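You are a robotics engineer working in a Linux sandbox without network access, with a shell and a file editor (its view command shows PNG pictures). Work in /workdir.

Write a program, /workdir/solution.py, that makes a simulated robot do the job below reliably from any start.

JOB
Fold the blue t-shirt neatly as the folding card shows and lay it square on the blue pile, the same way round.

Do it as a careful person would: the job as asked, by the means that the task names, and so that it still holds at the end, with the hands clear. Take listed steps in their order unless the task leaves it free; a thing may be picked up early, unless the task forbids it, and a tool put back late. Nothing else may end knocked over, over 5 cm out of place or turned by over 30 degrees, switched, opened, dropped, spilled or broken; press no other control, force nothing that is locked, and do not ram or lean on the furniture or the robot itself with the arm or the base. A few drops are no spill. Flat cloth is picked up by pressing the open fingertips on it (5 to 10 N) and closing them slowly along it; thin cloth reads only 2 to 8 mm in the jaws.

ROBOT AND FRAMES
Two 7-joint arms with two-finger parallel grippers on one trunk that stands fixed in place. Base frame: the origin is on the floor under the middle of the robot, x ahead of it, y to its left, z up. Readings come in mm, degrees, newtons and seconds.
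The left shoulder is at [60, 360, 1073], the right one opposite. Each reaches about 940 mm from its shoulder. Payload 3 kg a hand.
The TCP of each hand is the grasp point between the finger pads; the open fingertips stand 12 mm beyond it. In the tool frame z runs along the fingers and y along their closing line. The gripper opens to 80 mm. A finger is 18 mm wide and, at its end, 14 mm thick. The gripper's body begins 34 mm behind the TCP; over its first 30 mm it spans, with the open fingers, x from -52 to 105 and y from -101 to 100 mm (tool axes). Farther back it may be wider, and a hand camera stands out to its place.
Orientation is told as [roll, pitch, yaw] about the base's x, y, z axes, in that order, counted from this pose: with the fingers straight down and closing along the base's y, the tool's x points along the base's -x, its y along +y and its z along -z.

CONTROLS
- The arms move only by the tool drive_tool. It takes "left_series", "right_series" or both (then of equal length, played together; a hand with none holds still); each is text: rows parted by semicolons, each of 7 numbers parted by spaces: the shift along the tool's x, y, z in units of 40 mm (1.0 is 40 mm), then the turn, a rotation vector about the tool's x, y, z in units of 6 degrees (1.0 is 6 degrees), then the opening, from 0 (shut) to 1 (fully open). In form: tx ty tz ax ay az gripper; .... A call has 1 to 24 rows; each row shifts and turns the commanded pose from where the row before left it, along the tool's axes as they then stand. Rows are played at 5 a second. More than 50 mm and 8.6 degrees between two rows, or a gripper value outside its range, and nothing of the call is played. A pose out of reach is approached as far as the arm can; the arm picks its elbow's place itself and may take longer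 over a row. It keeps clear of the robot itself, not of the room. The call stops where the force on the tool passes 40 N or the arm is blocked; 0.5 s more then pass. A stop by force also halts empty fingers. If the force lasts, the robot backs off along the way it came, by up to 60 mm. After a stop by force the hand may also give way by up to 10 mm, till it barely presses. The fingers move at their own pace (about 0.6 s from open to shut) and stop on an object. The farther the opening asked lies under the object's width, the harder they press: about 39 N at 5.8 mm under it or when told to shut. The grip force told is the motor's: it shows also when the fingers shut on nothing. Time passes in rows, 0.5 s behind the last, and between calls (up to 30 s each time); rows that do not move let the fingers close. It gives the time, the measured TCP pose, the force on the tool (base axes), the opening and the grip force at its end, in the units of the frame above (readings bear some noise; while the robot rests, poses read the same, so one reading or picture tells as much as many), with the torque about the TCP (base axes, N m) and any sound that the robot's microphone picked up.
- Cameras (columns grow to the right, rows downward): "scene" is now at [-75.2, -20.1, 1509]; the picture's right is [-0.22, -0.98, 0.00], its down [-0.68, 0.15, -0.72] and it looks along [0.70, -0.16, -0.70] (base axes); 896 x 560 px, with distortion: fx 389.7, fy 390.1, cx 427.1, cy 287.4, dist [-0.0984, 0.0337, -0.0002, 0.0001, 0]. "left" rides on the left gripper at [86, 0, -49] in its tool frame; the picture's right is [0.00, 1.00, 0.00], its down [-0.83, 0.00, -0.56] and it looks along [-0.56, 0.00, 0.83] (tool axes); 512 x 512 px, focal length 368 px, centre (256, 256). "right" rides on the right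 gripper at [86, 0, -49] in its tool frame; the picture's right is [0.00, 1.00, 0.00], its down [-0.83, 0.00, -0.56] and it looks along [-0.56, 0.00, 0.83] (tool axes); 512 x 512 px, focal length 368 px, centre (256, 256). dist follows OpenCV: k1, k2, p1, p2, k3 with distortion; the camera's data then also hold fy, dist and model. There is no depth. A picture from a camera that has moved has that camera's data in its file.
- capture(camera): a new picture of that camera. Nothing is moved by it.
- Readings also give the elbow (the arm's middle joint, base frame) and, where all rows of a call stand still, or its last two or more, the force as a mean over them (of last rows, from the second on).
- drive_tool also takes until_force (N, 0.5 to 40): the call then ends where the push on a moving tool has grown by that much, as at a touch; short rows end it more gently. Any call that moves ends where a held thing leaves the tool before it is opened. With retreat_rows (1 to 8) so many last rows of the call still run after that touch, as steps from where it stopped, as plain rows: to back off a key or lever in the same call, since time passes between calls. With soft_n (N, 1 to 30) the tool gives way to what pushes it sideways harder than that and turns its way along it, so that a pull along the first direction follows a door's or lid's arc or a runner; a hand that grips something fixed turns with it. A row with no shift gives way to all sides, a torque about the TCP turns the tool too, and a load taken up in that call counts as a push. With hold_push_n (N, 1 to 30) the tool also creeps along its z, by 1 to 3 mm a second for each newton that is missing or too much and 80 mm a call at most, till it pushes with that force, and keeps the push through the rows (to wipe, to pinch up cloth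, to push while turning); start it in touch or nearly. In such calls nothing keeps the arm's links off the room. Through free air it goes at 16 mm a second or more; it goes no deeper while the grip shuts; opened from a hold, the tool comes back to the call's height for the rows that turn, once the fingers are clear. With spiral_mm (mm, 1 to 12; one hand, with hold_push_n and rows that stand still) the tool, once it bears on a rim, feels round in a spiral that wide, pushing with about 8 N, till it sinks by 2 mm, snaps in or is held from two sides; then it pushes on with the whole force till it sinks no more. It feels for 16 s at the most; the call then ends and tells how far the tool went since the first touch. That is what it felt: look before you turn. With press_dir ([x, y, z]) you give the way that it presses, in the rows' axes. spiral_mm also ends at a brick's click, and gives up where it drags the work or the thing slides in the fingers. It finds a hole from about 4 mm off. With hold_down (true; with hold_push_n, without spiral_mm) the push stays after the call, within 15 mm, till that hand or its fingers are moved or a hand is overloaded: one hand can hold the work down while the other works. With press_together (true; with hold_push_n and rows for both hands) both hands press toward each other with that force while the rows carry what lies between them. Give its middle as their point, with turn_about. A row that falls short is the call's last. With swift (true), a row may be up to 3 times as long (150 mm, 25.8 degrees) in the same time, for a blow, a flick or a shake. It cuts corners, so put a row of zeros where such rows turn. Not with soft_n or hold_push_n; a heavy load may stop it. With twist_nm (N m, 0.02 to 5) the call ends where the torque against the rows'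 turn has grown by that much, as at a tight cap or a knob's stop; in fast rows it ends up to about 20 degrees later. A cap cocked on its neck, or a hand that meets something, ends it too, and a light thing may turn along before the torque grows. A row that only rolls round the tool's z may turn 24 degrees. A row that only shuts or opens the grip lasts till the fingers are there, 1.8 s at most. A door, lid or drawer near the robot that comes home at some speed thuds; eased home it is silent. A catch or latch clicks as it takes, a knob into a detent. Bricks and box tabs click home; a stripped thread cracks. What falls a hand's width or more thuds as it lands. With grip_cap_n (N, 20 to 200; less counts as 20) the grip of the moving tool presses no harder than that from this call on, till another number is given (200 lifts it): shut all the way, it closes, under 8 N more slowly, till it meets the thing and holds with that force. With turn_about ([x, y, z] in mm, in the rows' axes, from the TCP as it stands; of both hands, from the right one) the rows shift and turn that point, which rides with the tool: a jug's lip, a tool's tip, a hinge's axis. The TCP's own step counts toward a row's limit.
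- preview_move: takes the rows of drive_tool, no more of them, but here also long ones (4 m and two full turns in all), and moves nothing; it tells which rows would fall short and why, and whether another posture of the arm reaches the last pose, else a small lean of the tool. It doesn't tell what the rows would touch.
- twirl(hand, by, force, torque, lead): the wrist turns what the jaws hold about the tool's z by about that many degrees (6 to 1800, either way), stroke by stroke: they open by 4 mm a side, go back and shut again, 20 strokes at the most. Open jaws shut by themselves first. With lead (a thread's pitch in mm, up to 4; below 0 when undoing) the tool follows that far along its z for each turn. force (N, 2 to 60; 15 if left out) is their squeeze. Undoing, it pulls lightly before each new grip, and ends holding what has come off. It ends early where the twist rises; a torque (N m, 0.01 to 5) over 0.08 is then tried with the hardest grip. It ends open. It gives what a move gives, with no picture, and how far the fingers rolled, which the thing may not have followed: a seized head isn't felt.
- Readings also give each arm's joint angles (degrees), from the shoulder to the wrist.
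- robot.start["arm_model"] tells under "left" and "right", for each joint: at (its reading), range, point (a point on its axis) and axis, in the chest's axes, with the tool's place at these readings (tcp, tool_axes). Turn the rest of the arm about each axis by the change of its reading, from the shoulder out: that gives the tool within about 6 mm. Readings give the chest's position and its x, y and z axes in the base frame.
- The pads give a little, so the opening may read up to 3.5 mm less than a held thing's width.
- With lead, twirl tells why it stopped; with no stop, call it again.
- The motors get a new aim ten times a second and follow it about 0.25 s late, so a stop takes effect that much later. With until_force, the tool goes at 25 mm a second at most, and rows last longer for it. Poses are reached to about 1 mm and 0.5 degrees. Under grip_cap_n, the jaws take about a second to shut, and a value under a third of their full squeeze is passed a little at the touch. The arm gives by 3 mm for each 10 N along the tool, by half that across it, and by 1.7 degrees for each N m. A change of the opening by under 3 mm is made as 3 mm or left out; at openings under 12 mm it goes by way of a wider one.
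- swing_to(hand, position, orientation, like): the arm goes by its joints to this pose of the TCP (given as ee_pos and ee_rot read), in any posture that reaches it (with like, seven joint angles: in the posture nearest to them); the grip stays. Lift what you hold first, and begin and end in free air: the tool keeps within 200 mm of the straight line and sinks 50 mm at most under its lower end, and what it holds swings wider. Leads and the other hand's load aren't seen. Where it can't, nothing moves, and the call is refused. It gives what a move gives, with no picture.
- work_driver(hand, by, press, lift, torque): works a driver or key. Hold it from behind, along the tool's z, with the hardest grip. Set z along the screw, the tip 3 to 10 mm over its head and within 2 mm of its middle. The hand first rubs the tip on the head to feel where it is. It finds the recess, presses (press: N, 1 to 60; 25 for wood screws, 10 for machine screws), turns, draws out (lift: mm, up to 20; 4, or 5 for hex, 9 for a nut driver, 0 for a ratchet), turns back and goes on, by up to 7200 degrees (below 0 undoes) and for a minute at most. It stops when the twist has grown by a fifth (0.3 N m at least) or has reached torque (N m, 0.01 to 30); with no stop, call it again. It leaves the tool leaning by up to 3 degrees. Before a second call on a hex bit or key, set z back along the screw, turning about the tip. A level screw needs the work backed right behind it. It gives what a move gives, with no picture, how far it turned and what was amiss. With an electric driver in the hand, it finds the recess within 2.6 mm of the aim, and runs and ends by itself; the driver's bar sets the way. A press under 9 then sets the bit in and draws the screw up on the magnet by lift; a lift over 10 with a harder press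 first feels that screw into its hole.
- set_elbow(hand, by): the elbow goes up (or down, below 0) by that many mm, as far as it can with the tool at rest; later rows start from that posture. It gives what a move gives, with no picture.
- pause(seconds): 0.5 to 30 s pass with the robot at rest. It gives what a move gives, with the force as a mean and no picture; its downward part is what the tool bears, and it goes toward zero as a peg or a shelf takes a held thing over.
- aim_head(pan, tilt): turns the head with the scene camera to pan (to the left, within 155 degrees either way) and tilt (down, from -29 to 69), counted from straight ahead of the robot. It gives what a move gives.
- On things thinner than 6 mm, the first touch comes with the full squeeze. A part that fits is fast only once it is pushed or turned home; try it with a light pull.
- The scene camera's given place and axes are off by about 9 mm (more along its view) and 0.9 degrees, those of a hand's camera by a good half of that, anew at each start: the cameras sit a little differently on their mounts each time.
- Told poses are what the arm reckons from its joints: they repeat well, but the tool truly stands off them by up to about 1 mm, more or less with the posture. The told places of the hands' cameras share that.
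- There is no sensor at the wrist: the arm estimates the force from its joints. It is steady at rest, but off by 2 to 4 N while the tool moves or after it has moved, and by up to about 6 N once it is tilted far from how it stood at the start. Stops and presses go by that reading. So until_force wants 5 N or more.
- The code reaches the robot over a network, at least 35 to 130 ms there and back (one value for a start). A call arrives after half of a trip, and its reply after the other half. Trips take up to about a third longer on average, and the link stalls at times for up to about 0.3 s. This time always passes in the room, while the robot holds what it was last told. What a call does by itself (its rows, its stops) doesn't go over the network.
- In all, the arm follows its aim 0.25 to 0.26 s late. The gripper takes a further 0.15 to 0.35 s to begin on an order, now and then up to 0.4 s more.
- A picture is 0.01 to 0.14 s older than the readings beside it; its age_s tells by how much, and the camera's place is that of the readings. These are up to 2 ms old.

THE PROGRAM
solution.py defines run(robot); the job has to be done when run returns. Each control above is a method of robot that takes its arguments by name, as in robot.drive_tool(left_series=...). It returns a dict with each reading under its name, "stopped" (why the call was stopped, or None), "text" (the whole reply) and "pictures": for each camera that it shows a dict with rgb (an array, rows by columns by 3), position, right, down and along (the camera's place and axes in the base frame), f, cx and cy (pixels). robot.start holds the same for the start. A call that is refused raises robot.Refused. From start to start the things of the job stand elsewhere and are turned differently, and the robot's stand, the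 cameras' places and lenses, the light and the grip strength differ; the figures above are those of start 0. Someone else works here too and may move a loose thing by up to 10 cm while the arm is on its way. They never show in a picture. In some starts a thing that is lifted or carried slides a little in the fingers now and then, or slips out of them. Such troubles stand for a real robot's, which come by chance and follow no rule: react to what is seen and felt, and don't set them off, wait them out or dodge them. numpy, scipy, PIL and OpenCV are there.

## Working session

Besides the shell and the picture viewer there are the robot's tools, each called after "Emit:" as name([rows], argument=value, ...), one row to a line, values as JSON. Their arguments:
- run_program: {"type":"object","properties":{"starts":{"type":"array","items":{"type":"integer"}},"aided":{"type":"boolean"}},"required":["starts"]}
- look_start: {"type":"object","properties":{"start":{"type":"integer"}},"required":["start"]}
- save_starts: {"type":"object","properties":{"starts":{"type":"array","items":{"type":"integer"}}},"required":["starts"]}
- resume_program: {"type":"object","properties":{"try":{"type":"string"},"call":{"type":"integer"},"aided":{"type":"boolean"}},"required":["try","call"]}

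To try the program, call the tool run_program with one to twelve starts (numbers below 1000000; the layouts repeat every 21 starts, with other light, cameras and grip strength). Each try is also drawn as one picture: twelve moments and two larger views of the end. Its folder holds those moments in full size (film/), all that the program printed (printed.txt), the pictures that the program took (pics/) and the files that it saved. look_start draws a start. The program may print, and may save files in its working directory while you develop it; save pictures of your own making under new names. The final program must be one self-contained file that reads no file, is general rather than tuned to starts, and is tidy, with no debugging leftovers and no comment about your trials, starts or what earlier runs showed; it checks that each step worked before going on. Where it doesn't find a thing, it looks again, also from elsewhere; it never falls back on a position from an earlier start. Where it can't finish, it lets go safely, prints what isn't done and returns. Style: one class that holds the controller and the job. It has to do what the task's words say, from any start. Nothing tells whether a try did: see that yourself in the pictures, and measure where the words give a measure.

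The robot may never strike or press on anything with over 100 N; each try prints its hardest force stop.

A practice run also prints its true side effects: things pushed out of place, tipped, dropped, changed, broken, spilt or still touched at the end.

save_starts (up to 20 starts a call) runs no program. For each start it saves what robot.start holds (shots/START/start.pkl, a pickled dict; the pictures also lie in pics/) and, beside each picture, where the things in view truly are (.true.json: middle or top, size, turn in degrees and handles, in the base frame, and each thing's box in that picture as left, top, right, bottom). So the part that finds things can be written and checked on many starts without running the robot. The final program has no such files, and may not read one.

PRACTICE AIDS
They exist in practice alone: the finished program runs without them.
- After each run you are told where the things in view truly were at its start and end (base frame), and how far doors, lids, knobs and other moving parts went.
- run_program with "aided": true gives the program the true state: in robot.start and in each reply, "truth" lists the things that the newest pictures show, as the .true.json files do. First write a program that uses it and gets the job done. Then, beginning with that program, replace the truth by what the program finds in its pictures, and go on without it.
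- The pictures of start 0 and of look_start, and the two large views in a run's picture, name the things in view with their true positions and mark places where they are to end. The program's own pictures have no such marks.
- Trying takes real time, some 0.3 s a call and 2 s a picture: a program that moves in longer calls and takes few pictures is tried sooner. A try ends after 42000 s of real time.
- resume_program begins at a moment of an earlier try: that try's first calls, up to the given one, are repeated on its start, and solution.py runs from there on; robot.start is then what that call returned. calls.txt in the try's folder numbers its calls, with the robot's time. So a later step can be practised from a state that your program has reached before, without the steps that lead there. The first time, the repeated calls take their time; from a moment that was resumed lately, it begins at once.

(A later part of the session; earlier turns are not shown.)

```bash
cd /workdir; ls; ls dev; wc dev/sol.py
```

```text
dev
pics
runs
shots
solution.py
start0
base.py
c1.py
c2.py
c3.py
c4.py
c5.py
c9.py
cal.py
chain.py
e1.py
e2.py
e3.py
e4.py
e5.py
e6.py
ed.py
ev.py
fake.py
fix010.pkl
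fp.py
g.py
gw.py
hg.py
hm.py
hook.py
k2.py
k3.py
kin.py
l.sh
m.py
mk.sh
nk.py
oc.py
pinches.py
r1.py
r10.py
r11.py
r12.py
r13.py
r14.py
r15.py
r16.py
r17.py
r18.py
r19.py
r2.py
r20.py
r3.py
r4.py
r5.py
r6.py
r7.py
r8.py
r9.py
s.py
sk.py
sl.py
sol.py
sol_017.py
sol_020.py
sol_025.py
sol_027.py
sol_030.py
sol_031.py
sol_032.py
sol_034.py
sol_036.py
st.py
t1.py
t2.py
t3.py
t4.py
t5.py
tl.py
tw.py
v.py
  889  5916 48373 dev/sol.py
```

```bash
cd /workdir; sed -n 1,420p dev/sol.py
```

```text
"""Fold the blue t-shirt as the card shows and lay it on the blue pile.

Base frame, millimetres and degrees. The shirt is worked on lying along the
table's front edge, hem to the left and collar to the right, because only a
strip of the table is within reach.
"""
from contextlib import suppress

import cv2
import numpy as np
from scipy.interpolate import CubicHermiteSpline
from scipy.optimize import least_squares
from scipy.spatial.transform import Rotation

HANDS = ("left", "right")
SIDE = {"left": 1, "right": -1}
UP = np.array([0.0, 0.0, 1.0])
FINGERTIP = 12.0
CAMERA_IN_TOOL = np.array([86.0, 0.0, -49.0])
CAMERA_AXIS = np.array([-0.5617, 0.0, 0.8274])
SHOULDER = np.array([60.0, 360.0, 1073.0])
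WRIST_BACK, WRIST_ASIDE, WRIST_REACH = 207.0, 88.0, 708.0


class ShirtFolder:
    class Failed(Exception):
        """A step did not work out."""

    def __init__(self, robot):
        self.robot = robot
        self.state = dict(robot.start)
        self.aim = {h: self.measured(h) for h in HANDS}
        self.opening = {h: 1.0 for h in HANDS}
        self.mount = {h: np.zeros(6) for h in HANDS}
        self.table = 740.0
        self.home = None
        self.p = {}

    def work(self):
        steps = (("find the shirt and the pile", self.get_ready),
                 ("pick the shirt up", self.take_side),
                 ("spread it face down", self.spread),
                 ("fold one side in", self.fold_near_side),
                 ("fold the other side in", self.fold_far_side),
                 ("bring the hem to the collar", self.fold_hem),
                 ("bring the pile within reach", self.fetch_pile),
                 ("lay the shirt square on the pile", self.lay_on_pile))
        for index, (_, step) in enumerate(steps):
            if not self.attempt(step, ", ".join(name for name, _ in steps[index:])):
                break
        if self.home is not None:
            self.attempt(self.return_pile, "put the pile back in its place")

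    def attempt(self, step, undone):
        """Do a step; if it fails, let go safely and tell what is left undone."""
        try:
            step()
            return True
        except (self.Failed, self.robot.Refused, ValueError, IndexError) as trouble:
            print(f"Not done: {undone} ({trouble}).")
            self.withdraw()
            return False

    def note(self, tag):
        pass

    # ------------------------------------------------------------ geometry

    @staticmethod
    def heading(azimuth):
        a = np.radians(azimuth)
        return np.array([np.cos(a), np.sin(a), 0.0])

    @staticmethod
    def azimuth(v):
        return float(np.degrees(np.arctan2(v[1], v[0])))

    def attitude(self, yaw, lean=0.0, toward=0.0):
        """Fingers down, turned by yaw, then leant toward an azimuth."""
        tilt = Rotation.from_rotvec(lean * self.heading(toward - 90), degrees=True)
        return (tilt * Rotation.from_euler("z", yaw, degrees=True)).as_matrix() @ np.diag([-1.0, 1, -1])

    def at(self, xy, height):
        return np.array([xy[0], xy[1], self.table + height])

    @staticmethod
    def overreach(hand, position, axes):
        """By how much the wrist would be too far from the shoulder."""
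        arm = position - WRIST_BACK * axes[:, 2] - SHOULDER * [1, SIDE[hand], 1]
        along = arm @ axes[:, 2]
        aside = np.sqrt(arm @ arm - along ** 2) - WRIST_ASIDE
        return np.hypot(along, aside) - WRIST_REACH

    def within_reach(self, hand, position, axes, toward=None, most=80, spare=0.0):
        """The axes, leant no further toward an azimuth (outward if None) than the reach calls for."""
        if toward is None:
            toward = self.azimuth(position - SHOULDER * [1, SIDE[hand], 1])
        degree = Rotation.from_rotvec(self.heading(toward - 90), degrees=True).as_matrix()
        for _ in range(most):
            miss = self.overreach(hand, position, axes)
            if miss <= -spare or self.overreach(hand, position, degree @ axes) > miss:
                break
            axes = degree @ axes
        return axes

    def pose(self, hand, position, yaw, lean=0.0, toward=None, most=80, spare=5.0):
        position = np.asarray(position, float)
        if toward is None:
            toward = self.azimuth(position - SHOULDER * [1, SIDE[hand], 1])
        return position, self.within_reach(hand, position, self.attitude(yaw, lean, toward), toward, int(most - lean), spare)

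    # -------------------------------------------------------------- motion

    def measured(self, hand):
        turn = Rotation.from_euler("xyz", self.state[hand + "_ee_rot"], degrees=True)
        return np.array(self.state[hand + "_ee_pos"], float), turn.as_matrix() @ np.diag([-1.0, 1, -1])

    def width(self, hand):
        return self.state[hand + "_grip_width"]

    def caught(self, hand):
        """How thick the cloth in the jaws would be without the squeeze."""
        return self.width(hand) + self.state[hand + "_grip_force"] / 45

    def miss(self, rows, index):
        """How far the hands stand from a row, a degree counting as two millimetres."""
        def off(now, row):
            twist = np.degrees(Rotation.from_matrix(now[1].T @ row[1]).magnitude())
            return max(np.linalg.norm(now[0] - row[0]), 2 * twist)
        return max(off(self.measured(h), rows[h][index]) for h in rows)

    def send(self, rows, **options):
        """One call through rows of (position, axes, opening), counted from where the hands truly are."""
        for hand, poses in rows.items():
            position, axes = self.measured(hand)
            text = []
            for to, to_axes, opening in poses:
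                shift = axes.T @ (to - position)
                turn = Rotation.from_matrix(axes.T @ to_axes).as_rotvec(degrees=True)
                if np.linalg.norm(shift) > 49.5 or np.linalg.norm(turn) > 8.5:
                    options["swift"] = True
                text.append(" ".join(f"{v:.4f}" for v in (*shift / 40, *turn / 6, opening)))
                position, axes = to, to_axes
            options[hand + "_series"] = "; ".join(text)
            self.aim[hand], self.opening[hand] = (position, axes), opening
        self.state.update(self.robot.drive_tool(**options))

    def play(self, rows, **options):
        """Drive through the rows, going on behind one that falls a little short."""
        count, first = len(next(iter(rows.values()))), 0
        while first < count:
            last = min(first + 24, count)
            self.send({h: r[first:last] for h, r in rows.items()}, **options)
            if options and (self.state["stopped"] or last == count):
                self.aim.update({h: self.measured(h) for h in rows})
                return
            if self.miss(rows, last - 1) > 12:
                last = 1 + min(range(first, last), key=lambda i: self.miss(rows, i))
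                if self.state["stopped"] or self.miss(rows, last - 1) > 45:
                    self.aim.update({h: self.measured(h) for h in rows})
                    raise self.Failed(f"a move was cut short ({self.state['stopped'] or 'out of reach'})")
            first = last

    def leg(self, start, goal, step, turn):
        """Rows that take the hands straight from one set of poses to the next."""
        for count in range(1, 200):
            rows, fine = {}, True
            for h, (position, axes, opening) in goal.items():
                spin = Rotation.from_matrix(start[h][1].T @ axes).as_rotvec()
                rows[h] = []
                last = start[h]
                for t in np.arange(1, count + 1) / count:
                    p = start[h][0] + (position - start[h][0]) * t
                    a = self.within_reach(h, p, start[h][1] @ Rotation.from_rotvec(spin * t).as_matrix(), spare=-8)
                    fine &= np.linalg.norm(p - last[0]) <= step
                    fine &= np.degrees(Rotation.from_matrix(last[1].T @ a).magnitude()) <= turn
                    last = p, a, opening
                    rows[h].append(last)
            if fine:
                return rows
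        raise self.Failed("a move could not be planned")

    def move(self, step=120.0, turn=22.0, **ways):
        """Take the hands together through waypoints (position, axes, opening); what is left out stays."""
        options = {k: ways.pop(k) for k in list(ways) if k not in HANDS}
        ways = {h: w if isinstance(w, list) else [w] for h, w in ways.items()}
        rows = {h: [(*self.aim[h], self.opening[h])] for h in ways}
        for i in range(max(map(len, ways.values()))):
            now = {h: rows[h][-1] for h in ways}
            points = {h: (*way[min(i, len(way) - 1)], None, None, None) for h, way in ways.items()}
            goal = {h: [old if new is None else np.asarray(new, float) for old, new in zip(now[h], points[h])]
                    for h in ways}
            for h, more in self.leg(now, goal, step, turn).items():
                rows[h] += more
        self.play({h: r[1:] for h, r in rows.items()}, **options)

    def follow(self, poses, **options):
        """Carry the shirt through poses of both hands, and check that they still hold it."""
        self.move(**{h: [pose[h] for pose in poses] for h in HANDS}, **options)
        if not self.holding():
            raise self.Failed("the shirt slipped out of the fingers")

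    def holding(self):
        return all(self.width(h) > 1.0 for h in HANDS)

    def relax(self, hand):
        """Bring an elbow that has wandered aside back up."""
        if abs(self.state[hand + "_joint angles"][2]) > 24:
            try:
                self.state.update(self.robot.swing_to(
                    hand=hand, position=list(self.state[hand + "_ee_pos"]),
                    orientation=list(self.state[hand + "_ee_rot"]), like=[0, 20, 0, 90, 0, 80, 0]))
            except self.robot.Refused:
                return
            self.aim[hand] = self.measured(hand)

    def pinch(self, grips, opening, least, force=6, rows=1, step=120):
        """Press the open fingertips on the cloth and close them along it; open again if too little is caught."""
        self.move(step=step, **{h: [(p + 40 * UP, axes, opening), (p + 8 * UP,), (p,)] for h, (p, axes) in grips.items()})
        self.note("over")
        self.play({h: [(*self.aim[h], opening)] * 2 for h in grips}, hold_push_n=force)
        self.note("pressed")
        self.play({h: [(*self.aim[h], left) for left in np.linspace(opening, 0, rows + 1)[1:]] for h in grips}, hold_push_n=force)
        if self.state["stopped"] or any(self.width(h) > 14 for h in grips):
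            self.play({h: [(*self.aim[h], 0)] for h in grips}, hold_push_n=force)
        self.note("pinched")
        self.play({h: [(self.aim[h][0] + 5 * UP, self.aim[h][1], 0)] * 2 for h in grips}, grip_cap_n=20)
        self.note("firmed")
        if all(least < self.caught(h) < 15 for h in grips):
            return True
        self.play({h: [(*self.aim[h], opening)] for h in grips}, grip_cap_n=200)
        self.move(step=45, **{h: (self.aim[h][0] + 36 * UP,) for h in grips})
        return False

    def let_go(self, outward, sweep):
        """Open, stroke the edge that stood in the jaws flat toward an azimuth, and rise."""
        self.play({h: [(*self.aim[h], 0.3)] for h in HANDS}, grip_cap_n=200)
        self.note("opened")
        way = ((sweep / 2, 0), (sweep, 2), (sweep * 1.3, 24), (sweep * 1.3, 70), (sweep * 1.3, 115))
        self.move(step=49, **{h: [(self.aim[h][0] + s * self.heading(outward) + z * UP,) for s, z in way] for h in HANDS})

    def withdraw(self):
        """Set down what the hands hold, open them and raise them clear."""
        held = {h: self.aim[h][0] for h in HANDS if self.opening[h] == 0}
        with suppress(self.Failed, self.robot.Refused):
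            if held:
                x, _, z = np.min(list(held.values()), axis=0)
                shift = np.array([np.clip(x, self.edge + 60, self.edge + 200) - x, 0, 0])
                drop = max(z - self.table - 70, 0) * UP
                self.move(step=45, turn=8, until_force=15, **{h: [(p + shift,), (p + shift - drop,)] for h, p in held.items()})
        with suppress(self.Failed, self.robot.Refused):
            self.move(**{h: (None, None, 1.0) for h in HANDS})
            self.move(step=45, **{h: (self.at(self.aim[h][0], max(self.aim[h][0][2] - self.table, 200)),) for h in HANDS})

    # -------------------------------------------------------------- vision

    @staticmethod
    def shifted(picture, mount):
        """The picture with its camera moved and turned in its own axes."""
        axes = np.array([picture["right"], picture["down"], picture["along"]], float)
        right, down, along = Rotation.from_rotvec(mount[3:], degrees=True).as_matrix() @ axes
        return {**picture, "position": picture["position"] + mount[:3] @ axes,
                "right": right, "down": down, "along": along}

    @staticmethod
    def project(picture, points):
        d = np.asarray(points, float) - picture["position"]
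        depth = np.maximum(d @ picture["along"], 1e-3)
        x = np.clip(d @ picture["right"] / depth, -2, 2)
        y = np.clip(d @ picture["down"] / depth, -2, 2)
        k1, k2, p1, p2, k3 = picture.get("dist", np.zeros(5))
        r2 = x * x + y * y
        radial = 1 + r2 * (k1 + r2 * (k2 + r2 * k3))
        u = x * radial + 2 * p1 * x * y + p2 * (r2 + 2 * x * x)
        v = y * radial + 2 * p2 * x * y + p1 * (r2 + 2 * y * y)
        return np.stack([picture["cx"] + picture["f"] * u,
                         picture["cy"] + picture.get("fy", picture["f"]) * v], -1).astype(np.float32)

    def look(self, camera):
        """A new picture, with its mount corrected and the part that fingers hide marked."""
        picture = self.robot.capture(camera=camera)["pictures"][camera]
        picture = self.shifted(picture, self.mount.get(camera, np.zeros(6)))
        free = np.ones(picture["rgb"].shape[:2], np.uint8)
        if camera in HANDS:
            position, axes = self.measured(camera)
            gap = self.width(camera) / 2
            for sign in (1, -1):
                box = [(x, sign * y, z) for x in (-14, 13) for y in (gap - 5, gap + 30) for z in (-30, 14)]
                corners = self.project(picture, position + np.array(box) @ axes.T)
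                cv2.fillConvexPoly(free, cv2.convexHull(corners.astype(np.int32)), 0)
        picture["free"] = free
        return picture

    def camera_pose(self, hand, target, distance, axes):
        """The tool pose whose camera looks at the target from that distance."""
        for _ in range(30):
            position = target - axes @ (distance * CAMERA_AXIS + CAMERA_IN_TOOL)
            axes = self.within_reach(hand, position, axes, most=2, spare=10)
        return position, axes

    @staticmethod
    def blueness(rgb):
        colour = cv2.GaussianBlur(rgb.astype(np.float32), (0, 0), 0.8)
        return (colour[..., 2] - colour[..., 0]) / (colour[..., 2] + colour[..., 0] + 25)

    def blue(self, picture):
        """Above 0 where the picture shows blue cloth, whatever the colour cast."""
        tone = self.blueness(picture["rgb"])
        light = picture["rgb"].sum(2, dtype=np.float32)
        ground = np.percentile(tone[light > np.percentile(light, 70)], 15)
        rich = tone[(tone > ground + 0.15) & (light > 100)]
        return tone - ground - (0.45 * (np.median(rich) - ground) if len(rich) > 300 else 0.2)

    @staticmethod
    def grid(centre, half, cell=1.0):
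        """Points of a level plane; rows run along x, columns along y."""
        x = centre[0] + np.arange(-half[0], half[0], cell)
        y = centre[1] + np.arange(-half[1], half[1], cell)
        return np.stack([*np.meshgrid(x, y, indexing="ij"), np.full((len(x), len(y)), centre[2])], -1)

    def outlines(self, pictures, centre, half, cell=1.0, least=15000):
        """Outlines of the blue things in a level plane, each spot judged from the steepest view."""
        plane = self.grid(centre, half, cell)
        best = np.zeros(plane.shape[:2], np.float32)
        mask = np.zeros(plane.shape[:2], np.uint8)
        for picture in pictures:
            pixels = self.project(picture, plane)
            ray = picture["position"] - plane
            steep = ray[..., 2] / np.linalg.norm(ray, axis=-1)
            steep *= cv2.remap(picture["free"], pixels, None, cv2.INTER_NEAREST)
            shown = cv2.remap(self.blue(picture), pixels, None, cv2.INTER_LINEAR, borderMode=cv2.BORDER_REPLICATE) > 0
            mask = np.where(steep > best, shown, mask).astype(np.uint8)
            best = np.maximum(best, steep)
        mask = cv2.morphologyEx(mask, cv2.MORPH_OPEN, np.ones((3, 3), np.uint8))
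        found = cv2.findContours(mask, cv2.RETR_EXTERNAL, cv2.CHAIN_APPROX_NONE)[0]
        found = sorted(found, key=cv2.contourArea, reverse=True)
        return [plane[c[:, 0, 1], c[:, 0, 0], :2] for c in found if cv2.contourArea(c) * cell ** 2 > least]

    @staticmethod
    def area(outline):
        return cv2.contourArea(outline.astype(np.float32))

    @staticmethod
    def middle(outline):
        m = cv2.moments(outline.astype(np.float32))
        return np.array([m["m10"], m["m01"]]) / m["m00"]

    def farthest(self, outline, azimuth):
        reach = outline @ self.heading(azimuth)[:2]
        return outline[reach > reach.max() - 1.5].mean(0)

    def box(self, outline, near):
        """The smallest rectangle round an outline: middle, azimuth (close to near), length, width."""
        turn = cv2.minAreaRect(outline.astype(np.float32))[2]
        turn = near + (turn - near + 45) % 90 - 45
        frame = np.array([self.heading(turn)[:2], self.heading(turn + 90)[:2]])
        local = outline @ frame.T
        return (local.max(0) + local.min(0)) / 2 @ frame, turn, *np.ptp(local, axis=0)

    def track(self, pictures, centre):
        """Pixels of the same bits of cloth in all pictures, NaN where one is not seen."""
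        half, patch, search = 170, 14, 34
        plane = self.grid(centre, (half, half))
        maps = [self.project(p, plane) for p in pictures]
        views = []
        for picture, pixels in zip(pictures, maps):
            grey = cv2.remap(np.log(picture["rgb"].sum(2, dtype=np.float32) + 30), pixels, None, cv2.INTER_LINEAR)
            grey = cv2.GaussianBlur(grey, (0, 0), 0.9)
            grey -= cv2.GaussianBlur(grey, (0, 0), 4)
            views.append(grey / np.sqrt(cv2.GaussianBlur(grey * grey, (0, 0), 5) + 1e-5))
        cloth = cv2.remap(self.blue(pictures[0]), maps[0], None, cv2.INTER_LINEAR) > 0
        edge = patch + search
        tracks = []
        for i in range(edge, 2 * half - edge, 8):
            for j in range(edge, 2 * half - edge, 8):
                if not cloth[i - 8:i + 9, j - 8:j + 9].all():
                    continue
                sample = views[0][i - patch:i + patch + 1, j - patch:j + patch + 1]
                seen = [maps[0][i, j]]
                for view, pixels in zip(views[1:], maps[1:]):
                    spot = self.match(view[i - edge:i + edge + 1, j - edge:j + edge + 1], sample)
                    if spot is None:
                        seen.append((np.nan, np.nan))
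                    else:
                        (a, b), (da, db) = np.divmod(spot + (i - search, j - search), 1)
                        cell = pixels[int(a):int(a) + 2, int(b):int(b) + 2]
                        seen.append(np.einsum("a,b,abk->k", (1 - da, da), (1 - db, db), cell))
                tracks.append(seen)
        tracks = np.array(tracks, float).reshape(-1, len(pictures), 2)
        return tracks[np.isfinite(tracks[..., 0]).sum(1) >= min(3, len(pictures))]

    @staticmethod
    def match(area, sample):
        """Where the sample lies in the area, if that is beyond doubt."""
        s = cv2.matchTemplate(area, sample, cv2.TM_CCOEFF_NORMED)
        a, b = np.unravel_index(s.argmax(), s.shape)
        if not (0 < a < len(s) - 1 and 0 < b < len(s) - 1) or s[a, b] < 0.45:
            return None
        best = s[a, b]
        da = (s[a + 1, b] - s[a - 1, b]) / (2 * (2 * best - s[a + 1, b] - s[a - 1, b]) + 1e-9)
        db = (s[a, b + 1] - s[a, b - 1]) / (2 * (2 * best - s[a, b + 1] - s[a, b - 1]) + 1e-9)
        s[max(a - 3, 0):a + 4, max(b - 3, 0):b + 4] = 0
        return np.array([a + da, b + db]) if s.max() < 0.8 * best else None

    @staticmethod
    def triangulate(pictures, tracks):
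        """The points that the tracks show, and by how many pixels each sight misses its point."""
        seen = np.isfinite(tracks[..., 0])
        origins = np.array([p["position"] for p in pictures])
        rays = np.stack([np.c_[(np.nan_to_num(tracks[:, k]) - (p["cx"], p["cy"])) / p["f"], np.ones(len(tracks))]
                         @ np.array([p["right"], p["down"], p["along"]]) for k, p in enumerate(pictures)], 1)
        rays /= np.linalg.norm(rays, axis=2, keepdims=True)
        across = (np.eye(3) - rays[..., :, None] * rays[..., None, :]) * seen[..., None, None]
        points = np.linalg.solve(across.sum(1), np.einsum("nkij,kj->ni", across, origins)[..., None])[..., 0]
        sight = points[:, None] - origins
        miss = np.einsum("nkij,nkj->nki", across, sight) / np.linalg.norm(sight, axis=2, keepdims=True)
        return points, miss[seen] * pictures[0]["f"]

    def fit_mount(self, pictures, centre):
        """The shift of a hand camera on its mount that makes its pictures agree."""
```

```bash
cd /workdir; sed -n 420,660p dev/sol.py
```

```text
        """The shift of a hand camera on its mount that makes its pictures agree."""
        tracks = self.track(pictures, centre)
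        if len(tracks) < 20:
            return None

        def misses(mount):
            miss = self.triangulate([self.shifted(p, mount) for p in pictures], tracks)[1]
            soft = miss / (1 + (miss ** 2).sum(1, keepdims=True)) ** 0.4
            return np.r_[soft.ravel() / 0.7, mount / (5, 5, 5, 0.5, 0.5, 0.5)]

        return least_squares(misses, np.zeros(6)).x

    # ------------------------------------------------------ getting ready

    def park(self):
        self.move(**{h: ((400, 620 * SIDE[h], 1100), self.attitude(0), 1.0) for h in HANDS})

    def get_ready(self):
        for _ in range(3):
            self.survey()
            if self.calibrate() and self.find_front_edge():
                return self.feel_table()
        raise self.Failed("the shirt could not be made out from near")

    def survey(self):
        """Find the shirt and the pile roughly, from the head, turning it if need be."""
        self.park()
        for pan in (None, -15, -35, 5):
            if pan is not None:
                self.state.update(self.robot.aim_head(pan=pan, tilt=45))
            self.overview = self.look("scene")
            things = self.outlines([self.overview], self.at((750, -200), 20), (400, 950), 3.0, 25000)
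            if len(things) >= 2:
                pile = max(things, key=lambda o: self.area(o) / np.prod(self.box(o, 0)[2:]))
                self.pile = self.box(pile, 0)
                self.heap = next(o for o in things if o is not pile)
                return
        raise self.Failed("the shirt and the pile were not both found")

    def calibrate(self):
        """Look at the shirt from several sides to learn how the hand cameras sit."""
        middle = self.middle(self.heap)
        spots = {h: self.at(middle + (-25, 170 * SIDE[h] + 20), 25) for h in HANDS}
        pictures = {h: [] for h in HANDS}
        views = ((0, -22, 270, (0, 0)), (-60, 0, 250, (0, 0)), (0, 10, 330, (0, 0)),
                 (0, -10, 220, (-50, 0)), (70, 0, 270, (-20, 0)))
        for yaw, lean, distance, aside in views:
            self.move(**{h: [self.camera_pose(h, spots[h] + (*aside, 0), distance, self.attitude(yaw, lean)), ()]
                         for h in HANDS})
            for h in HANDS:
                pictures[h].append(self.look(h))
        for h in HANDS:
            mount = self.fit_mount(pictures[h], spots[h])
            if mount is None:
                return False
            self.mount[h] += mount
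        return True

    def find_front_edge(self):
        """The table's front edge: the strongest straight step from dark to light near the robot."""
        y = self.middle(self.heap)[1]
        near = self.heap[:, 0].min()
        spots = {h: self.at((near, y + 190 * SIDE[h]), 0) for h in HANDS}
        self.move(**{h: [self.camera_pose(h, spots[h], 380, self.attitude(0, -30)), ()] for h in HANDS})
        pictures = [self.look(h) for h in HANDS]
        things = self.outlines([*pictures, self.overview], self.at((near + 130, y), 12), (220, 340))
        if not things:
            return False
        self.heap = things[0]
        edges = []
        for picture, spot in zip(pictures, spots.values()):
            plane = self.grid(spot - (90, 0, 0), (130, 150))
            pixels = self.project(picture, plane)
            light = cv2.remap(np.log(picture["rgb"].sum(2, dtype=np.float32) + 30), pixels, None, cv2.INTER_LINEAR)
            cloth = cv2.remap(self.blue(picture), pixels, None, cv2.INTER_LINEAR) > 0
            light = cv2.GaussianBlur(light, (9, 3), 0)
            rise = (light[6:] - light[:-6]) * (cv2.dilate(cloth.astype(np.uint8), np.ones((13, 5)))[3:-3] == 0)
            edges.append(plane[3 + np.percentile(rise, 40, axis=1).argmax(), 0, 0])
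        self.edge = np.mean(edges)
        self.found = edges
        return np.ptp(edges) < 30

    def feel_table(self):
        spot = (self.edge + 90, self.heap[:, 1].max() + 150)
        self.move(left=[(self.at(spot, 160), self.attitude(0)), (self.at(spot, 40),)])
        self.move(left=(self.at(spot, -15),), step=3, turn=8, until_force=6)
        if not self.state["stopped"]:
            raise self.Failed("the table top was not felt")
        self.table = self.measured("left")[0][2] - FINGERTIP
        self.move(left=(self.at(spot, 160),))

    def find_pile(self):
        """Look straight down on the pile, from anew if it is not where it was expected; give its outline."""
        axes = self.attitude(90, 22, -90)
        for _ in range(4):
            pictures = []
            for aside in (-70, 0):
                eye = self.at(self.pile[0] + (aside - 15, -20), 475)
                self.move(right=[(eye - axes @ CAMERA_IN_TOOL, axes, 1.0), ()])
                pictures.insert(0, self.look("right"))
            centre = self.at(self.pile[0], 40)
            tracks = self.track(pictures, centre)
            centre[2] = np.median(self.triangulate(pictures, tracks)[0][:, 2]) if len(tracks) > 3 else centre[2]
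            self.pile_face = centre[2]
            things = self.outlines(pictures[:1], centre, (270, 220), least=50000)
            if not things:
                self.survey()
                continue
            self.pile = self.box(things[0], 0)
            if np.linalg.norm(self.pile[0] - centre[:2]) < 35:
                return things[0]
        raise self.Failed("the pile was not found")

    def view_shirt(self, height, spots, least, most):
        """The shirt's outline at that height, seen from over two spots in y; its depth and length must fit the limits."""
        axes = self.attitude(0, -8)
        right = self.pile[0][1] + self.pile[3] / 2 + 25
        centre = self.at((self.edge + 220, (right + 480) / 2), height)
        for ahead, aside in ((30, 0), (80, 40), (0, -40)):
            self.move(**{h: [(self.at((self.edge + ahead, y + aside), 440) - axes @ CAMERA_IN_TOOL, axes, 1.0), ()]
                         for h, y in zip(HANDS, spots)})
            for h in HANDS:
                self.relax(h)
            things = self.outlines([self.look(h) for h in HANDS], centre, (320, (480 - right) / 2))
            self.found = things and np.ptp(things[0], axis=0)
            self.note("viewed")
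            if things and (least < np.ptp(things[0], axis=0)).all() and (np.ptp(things[0], axis=0) < most).all():
                return things[0]
        raise self.Failed("the shirt does not lie as the last step should have left it")

    # ------------------------------------------------------------- the job

    def level_grip(self, hand, xy, height, yaw, toward, lean=0, roll=0):
        """Fingertips at xy and that height over the table, leant toward an azimuth as far as the reach needs."""
        axes = Rotation.from_rotvec(roll * self.heading(toward), degrees=True).as_matrix() @ self.attitude(yaw, lean, toward)
        axes = self.within_reach(hand, self.at(xy, 20), axes, toward, most=int(21 - lean))
        fingers = axes[:, 2]
        return self.at(xy, height + 9 * abs(fingers @ self.heading(toward))) - FINGERTIP * fingers, axes

    @staticmethod
    def profile(outline, azimuth, step=5.0):
        """Points along the near (180) or far (0) side of an outline, from right to left."""
        sign = np.cos(np.radians(azimuth))
        y = np.arange(outline[:, 1].min() + step, outline[:, 1].max() - step, step)
        return np.array([(sign * (sign * outline[abs(outline[:, 1] - v) <= 3, 0]).max(), v) for v in y])

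    @staticmethod
    def line(points):
        """The first coordinate where the second is 0, and the slope, of the line that most points lie on."""
        x, y = np.transpose(points)
        return least_squares(lambda k: k[0] + k[1] * y - x, np.polyfit(y, x, 1)[::-1], loss="cauchy", f_scale=3).x

    def find_tip(self, hand, xy, height, azimuth):
        """The tip of cloth that points toward an azimuth near a spot; NaN if there is none."""
        things = self.outlines([self.look(hand)], self.at(xy, height), (45, 45), least=500)
        return self.farthest(things[0], azimuth) if things else np.full(2, np.nan)

    def find_side(self):
        """The topmost hem corner, the tip of the cuff on the same side, and how the heap is turned."""
        near = self.profile(self.heap, 180)
        near = near[near[:, 1] < near[-1, 1] - 110]
        notch = np.argmax(near[4:, 0] - near[:-4, 0])
        turn = -np.degrees(np.arctan(self.line(near[notch + 6:])[1]))
        rough = self.farthest(self.heap[self.heap[:, 1] > near[-1, 1]], turn + 12), near[notch] + (0, 8)
        poses = (self.camera_pose("left", self.at(rough[0] - (25, 10), 10), 230, self.attitude(-70, 12, 70)),
                 self.camera_pose("right", self.at(rough[1] + (10, -10), 10), 230, self.attitude(0, -25)))
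        self.move(**{h: [pose, ()] for h, pose in zip(HANDS, poses)})
        tips = self.find_tip("left", rough[0], 15, turn + 12), self.find_tip("right", rough[1], 10, turn + 135)
        return (*tips, turn) if np.abs(np.subtract(tips, rough)).max() < 40 else None

    def take_side(self):
        """Pinch the hem corner and the cuff that belong to one side of the shirt."""
        for deeper in (0, 0, 2, 4, 4):
            side = self.find_side()
            if side is not None:
                corner, cuff, turn = side
                out, left = self.heading(turn)[:2], self.heading(turn + 90)[:2]
                for yaw in turn + np.arange(-105, -50, 5):
                    hem = self.level_grip("left", corner - (8 + deeper) * out - 22 * left, 8, yaw, yaw)
                    if self.overreach("left", *hem) < 1:
                        break
                sleeve = self.level_grip("right", cuff + (9 + deeper) * out - 24 * left, 3.5, turn - 15, turn - 15)
                grips = {"left": hem, "right": sleeve}
                self.move(**{h: [(p + 40 * UP, axes, 0.38), ()] for h, (p, axes) in grips.items()})
                moved = np.linalg.norm(self.find_tip("right", cuff, 10, turn + 135) - cuff)
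                self.found = side, moved
                if moved < 15 and self.pinch(grips, 0.38, 2.3):
                    return
                self.move(**{h: (self.aim[h][0] + 120 * UP,) for h in HANDS})
            self.survey()
            self.find_front_edge()
        raise self.Failed("the hem corner and the cuff could not be picked up")

    def side_pose(self, x, height, lean, skew=0.0):
        """The cuff at that x and height, the hem corner farther out by the skew."""
        span = np.sqrt(545 ** 2 - skew ** 2)
        y = 290 - 0.2 * min(height, 540)
        return {"left": self.pose("left", self.at((x + skew, y), height), -90, lean, 0, spare=10),
                "right": self.pose("right", self.at((x, y - span), height), 90, lean, 0, spare=10)}

    def spread(self):
        """Lift the shirt by its side and lay it face down, from the far side toward the robot."""
        spine = max(self.edge + 165, 725)
        first = {h: (self.aim[h][0] + 90 * UP,) for h in HANDS}
        half = {"left": self.pose("left", self.at((700, 190), 350), -80, 15),
                "right": self.pose("right", self.at((640, -250), 370), 50, 15)}
        self.follow([first, half] + [self.side_pose(640, 750, 45)] * 3, step=80)
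        self.note("hanging")
        way = [(700, 740, 47), (760, 725, 52), (815, 700, 57), (860, 650, 60), (890, 585, 60), (895, 520, 58),
               (853, 465, 55, 52), (spine + 71, 405, 50, 106)]
        way += [(spine - 329 + height, height, height / 8, 106) for height in (330, 255, 180, 110)]
        way += [(spine - 284, 60, 3, 106), (spine - 332, 36, 0, 106)]
        self.follow([self.side_pose(*point) for point in way], step=140)
        self.note("spread")

    def fold_near_side(self):
        """Carry the side that is held over the back, the cuff in a wider arc than the hem corner."""
        arcs = {"left": (self.p.get("hem_radius", 86), 55, 0), "right": (self.p.get("cuff_radius", 199), 148, 35)}
        self.follow([{h: (self.at(self.aim[h][0][:2] + (radius * (1 - np.cos(a)), 0), 28 + height * np.sin(a)),
                          self.attitude(turn * a / np.pi - 90 * SIDE[h]))
                      for h, (radius, height, turn) in arcs.items()}
                     for a in np.radians((40, 70, 105, 145, 180))], step=70)
        self.let_go(0, self.p.get("near_sweep", 0))

    def take_folded_side(self):
        """Pinch the folded near side at the hem and at the shoulder."""
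        opening = 0.45
        for deeper in (0, 3, 6):
            side = self.profile(self.view_shirt(6, (190, -200), (250, 580), (520, 760)), 180, 2)
            x, slope = self.line(side[30:-10])
            along = side[side[:, 0] < x + slope * side[:, 1] + 12]
            ends = {"left": along[-1, 1] - 22 - deeper, "right": along[0, 1] + 22 + deeper}
            if not 520 < ends["left"] - ends["right"] < 680:
                continue
            spots = {h: (side[abs(side[:, 1] - y) < 10, 0].min() + 40 * opening - 4 + deeper, y) for h, y in ends.items()}
            self.found = spots
            if self.pinch({h: self.level_grip(h, spots[h], 8, -90 * SIDE[h], 0) for h in HANDS}, opening, 3):
                return
        raise self.Failed("the shirt did not come to lie spread, with one side folded in")

    def fold_far_side(self):
```

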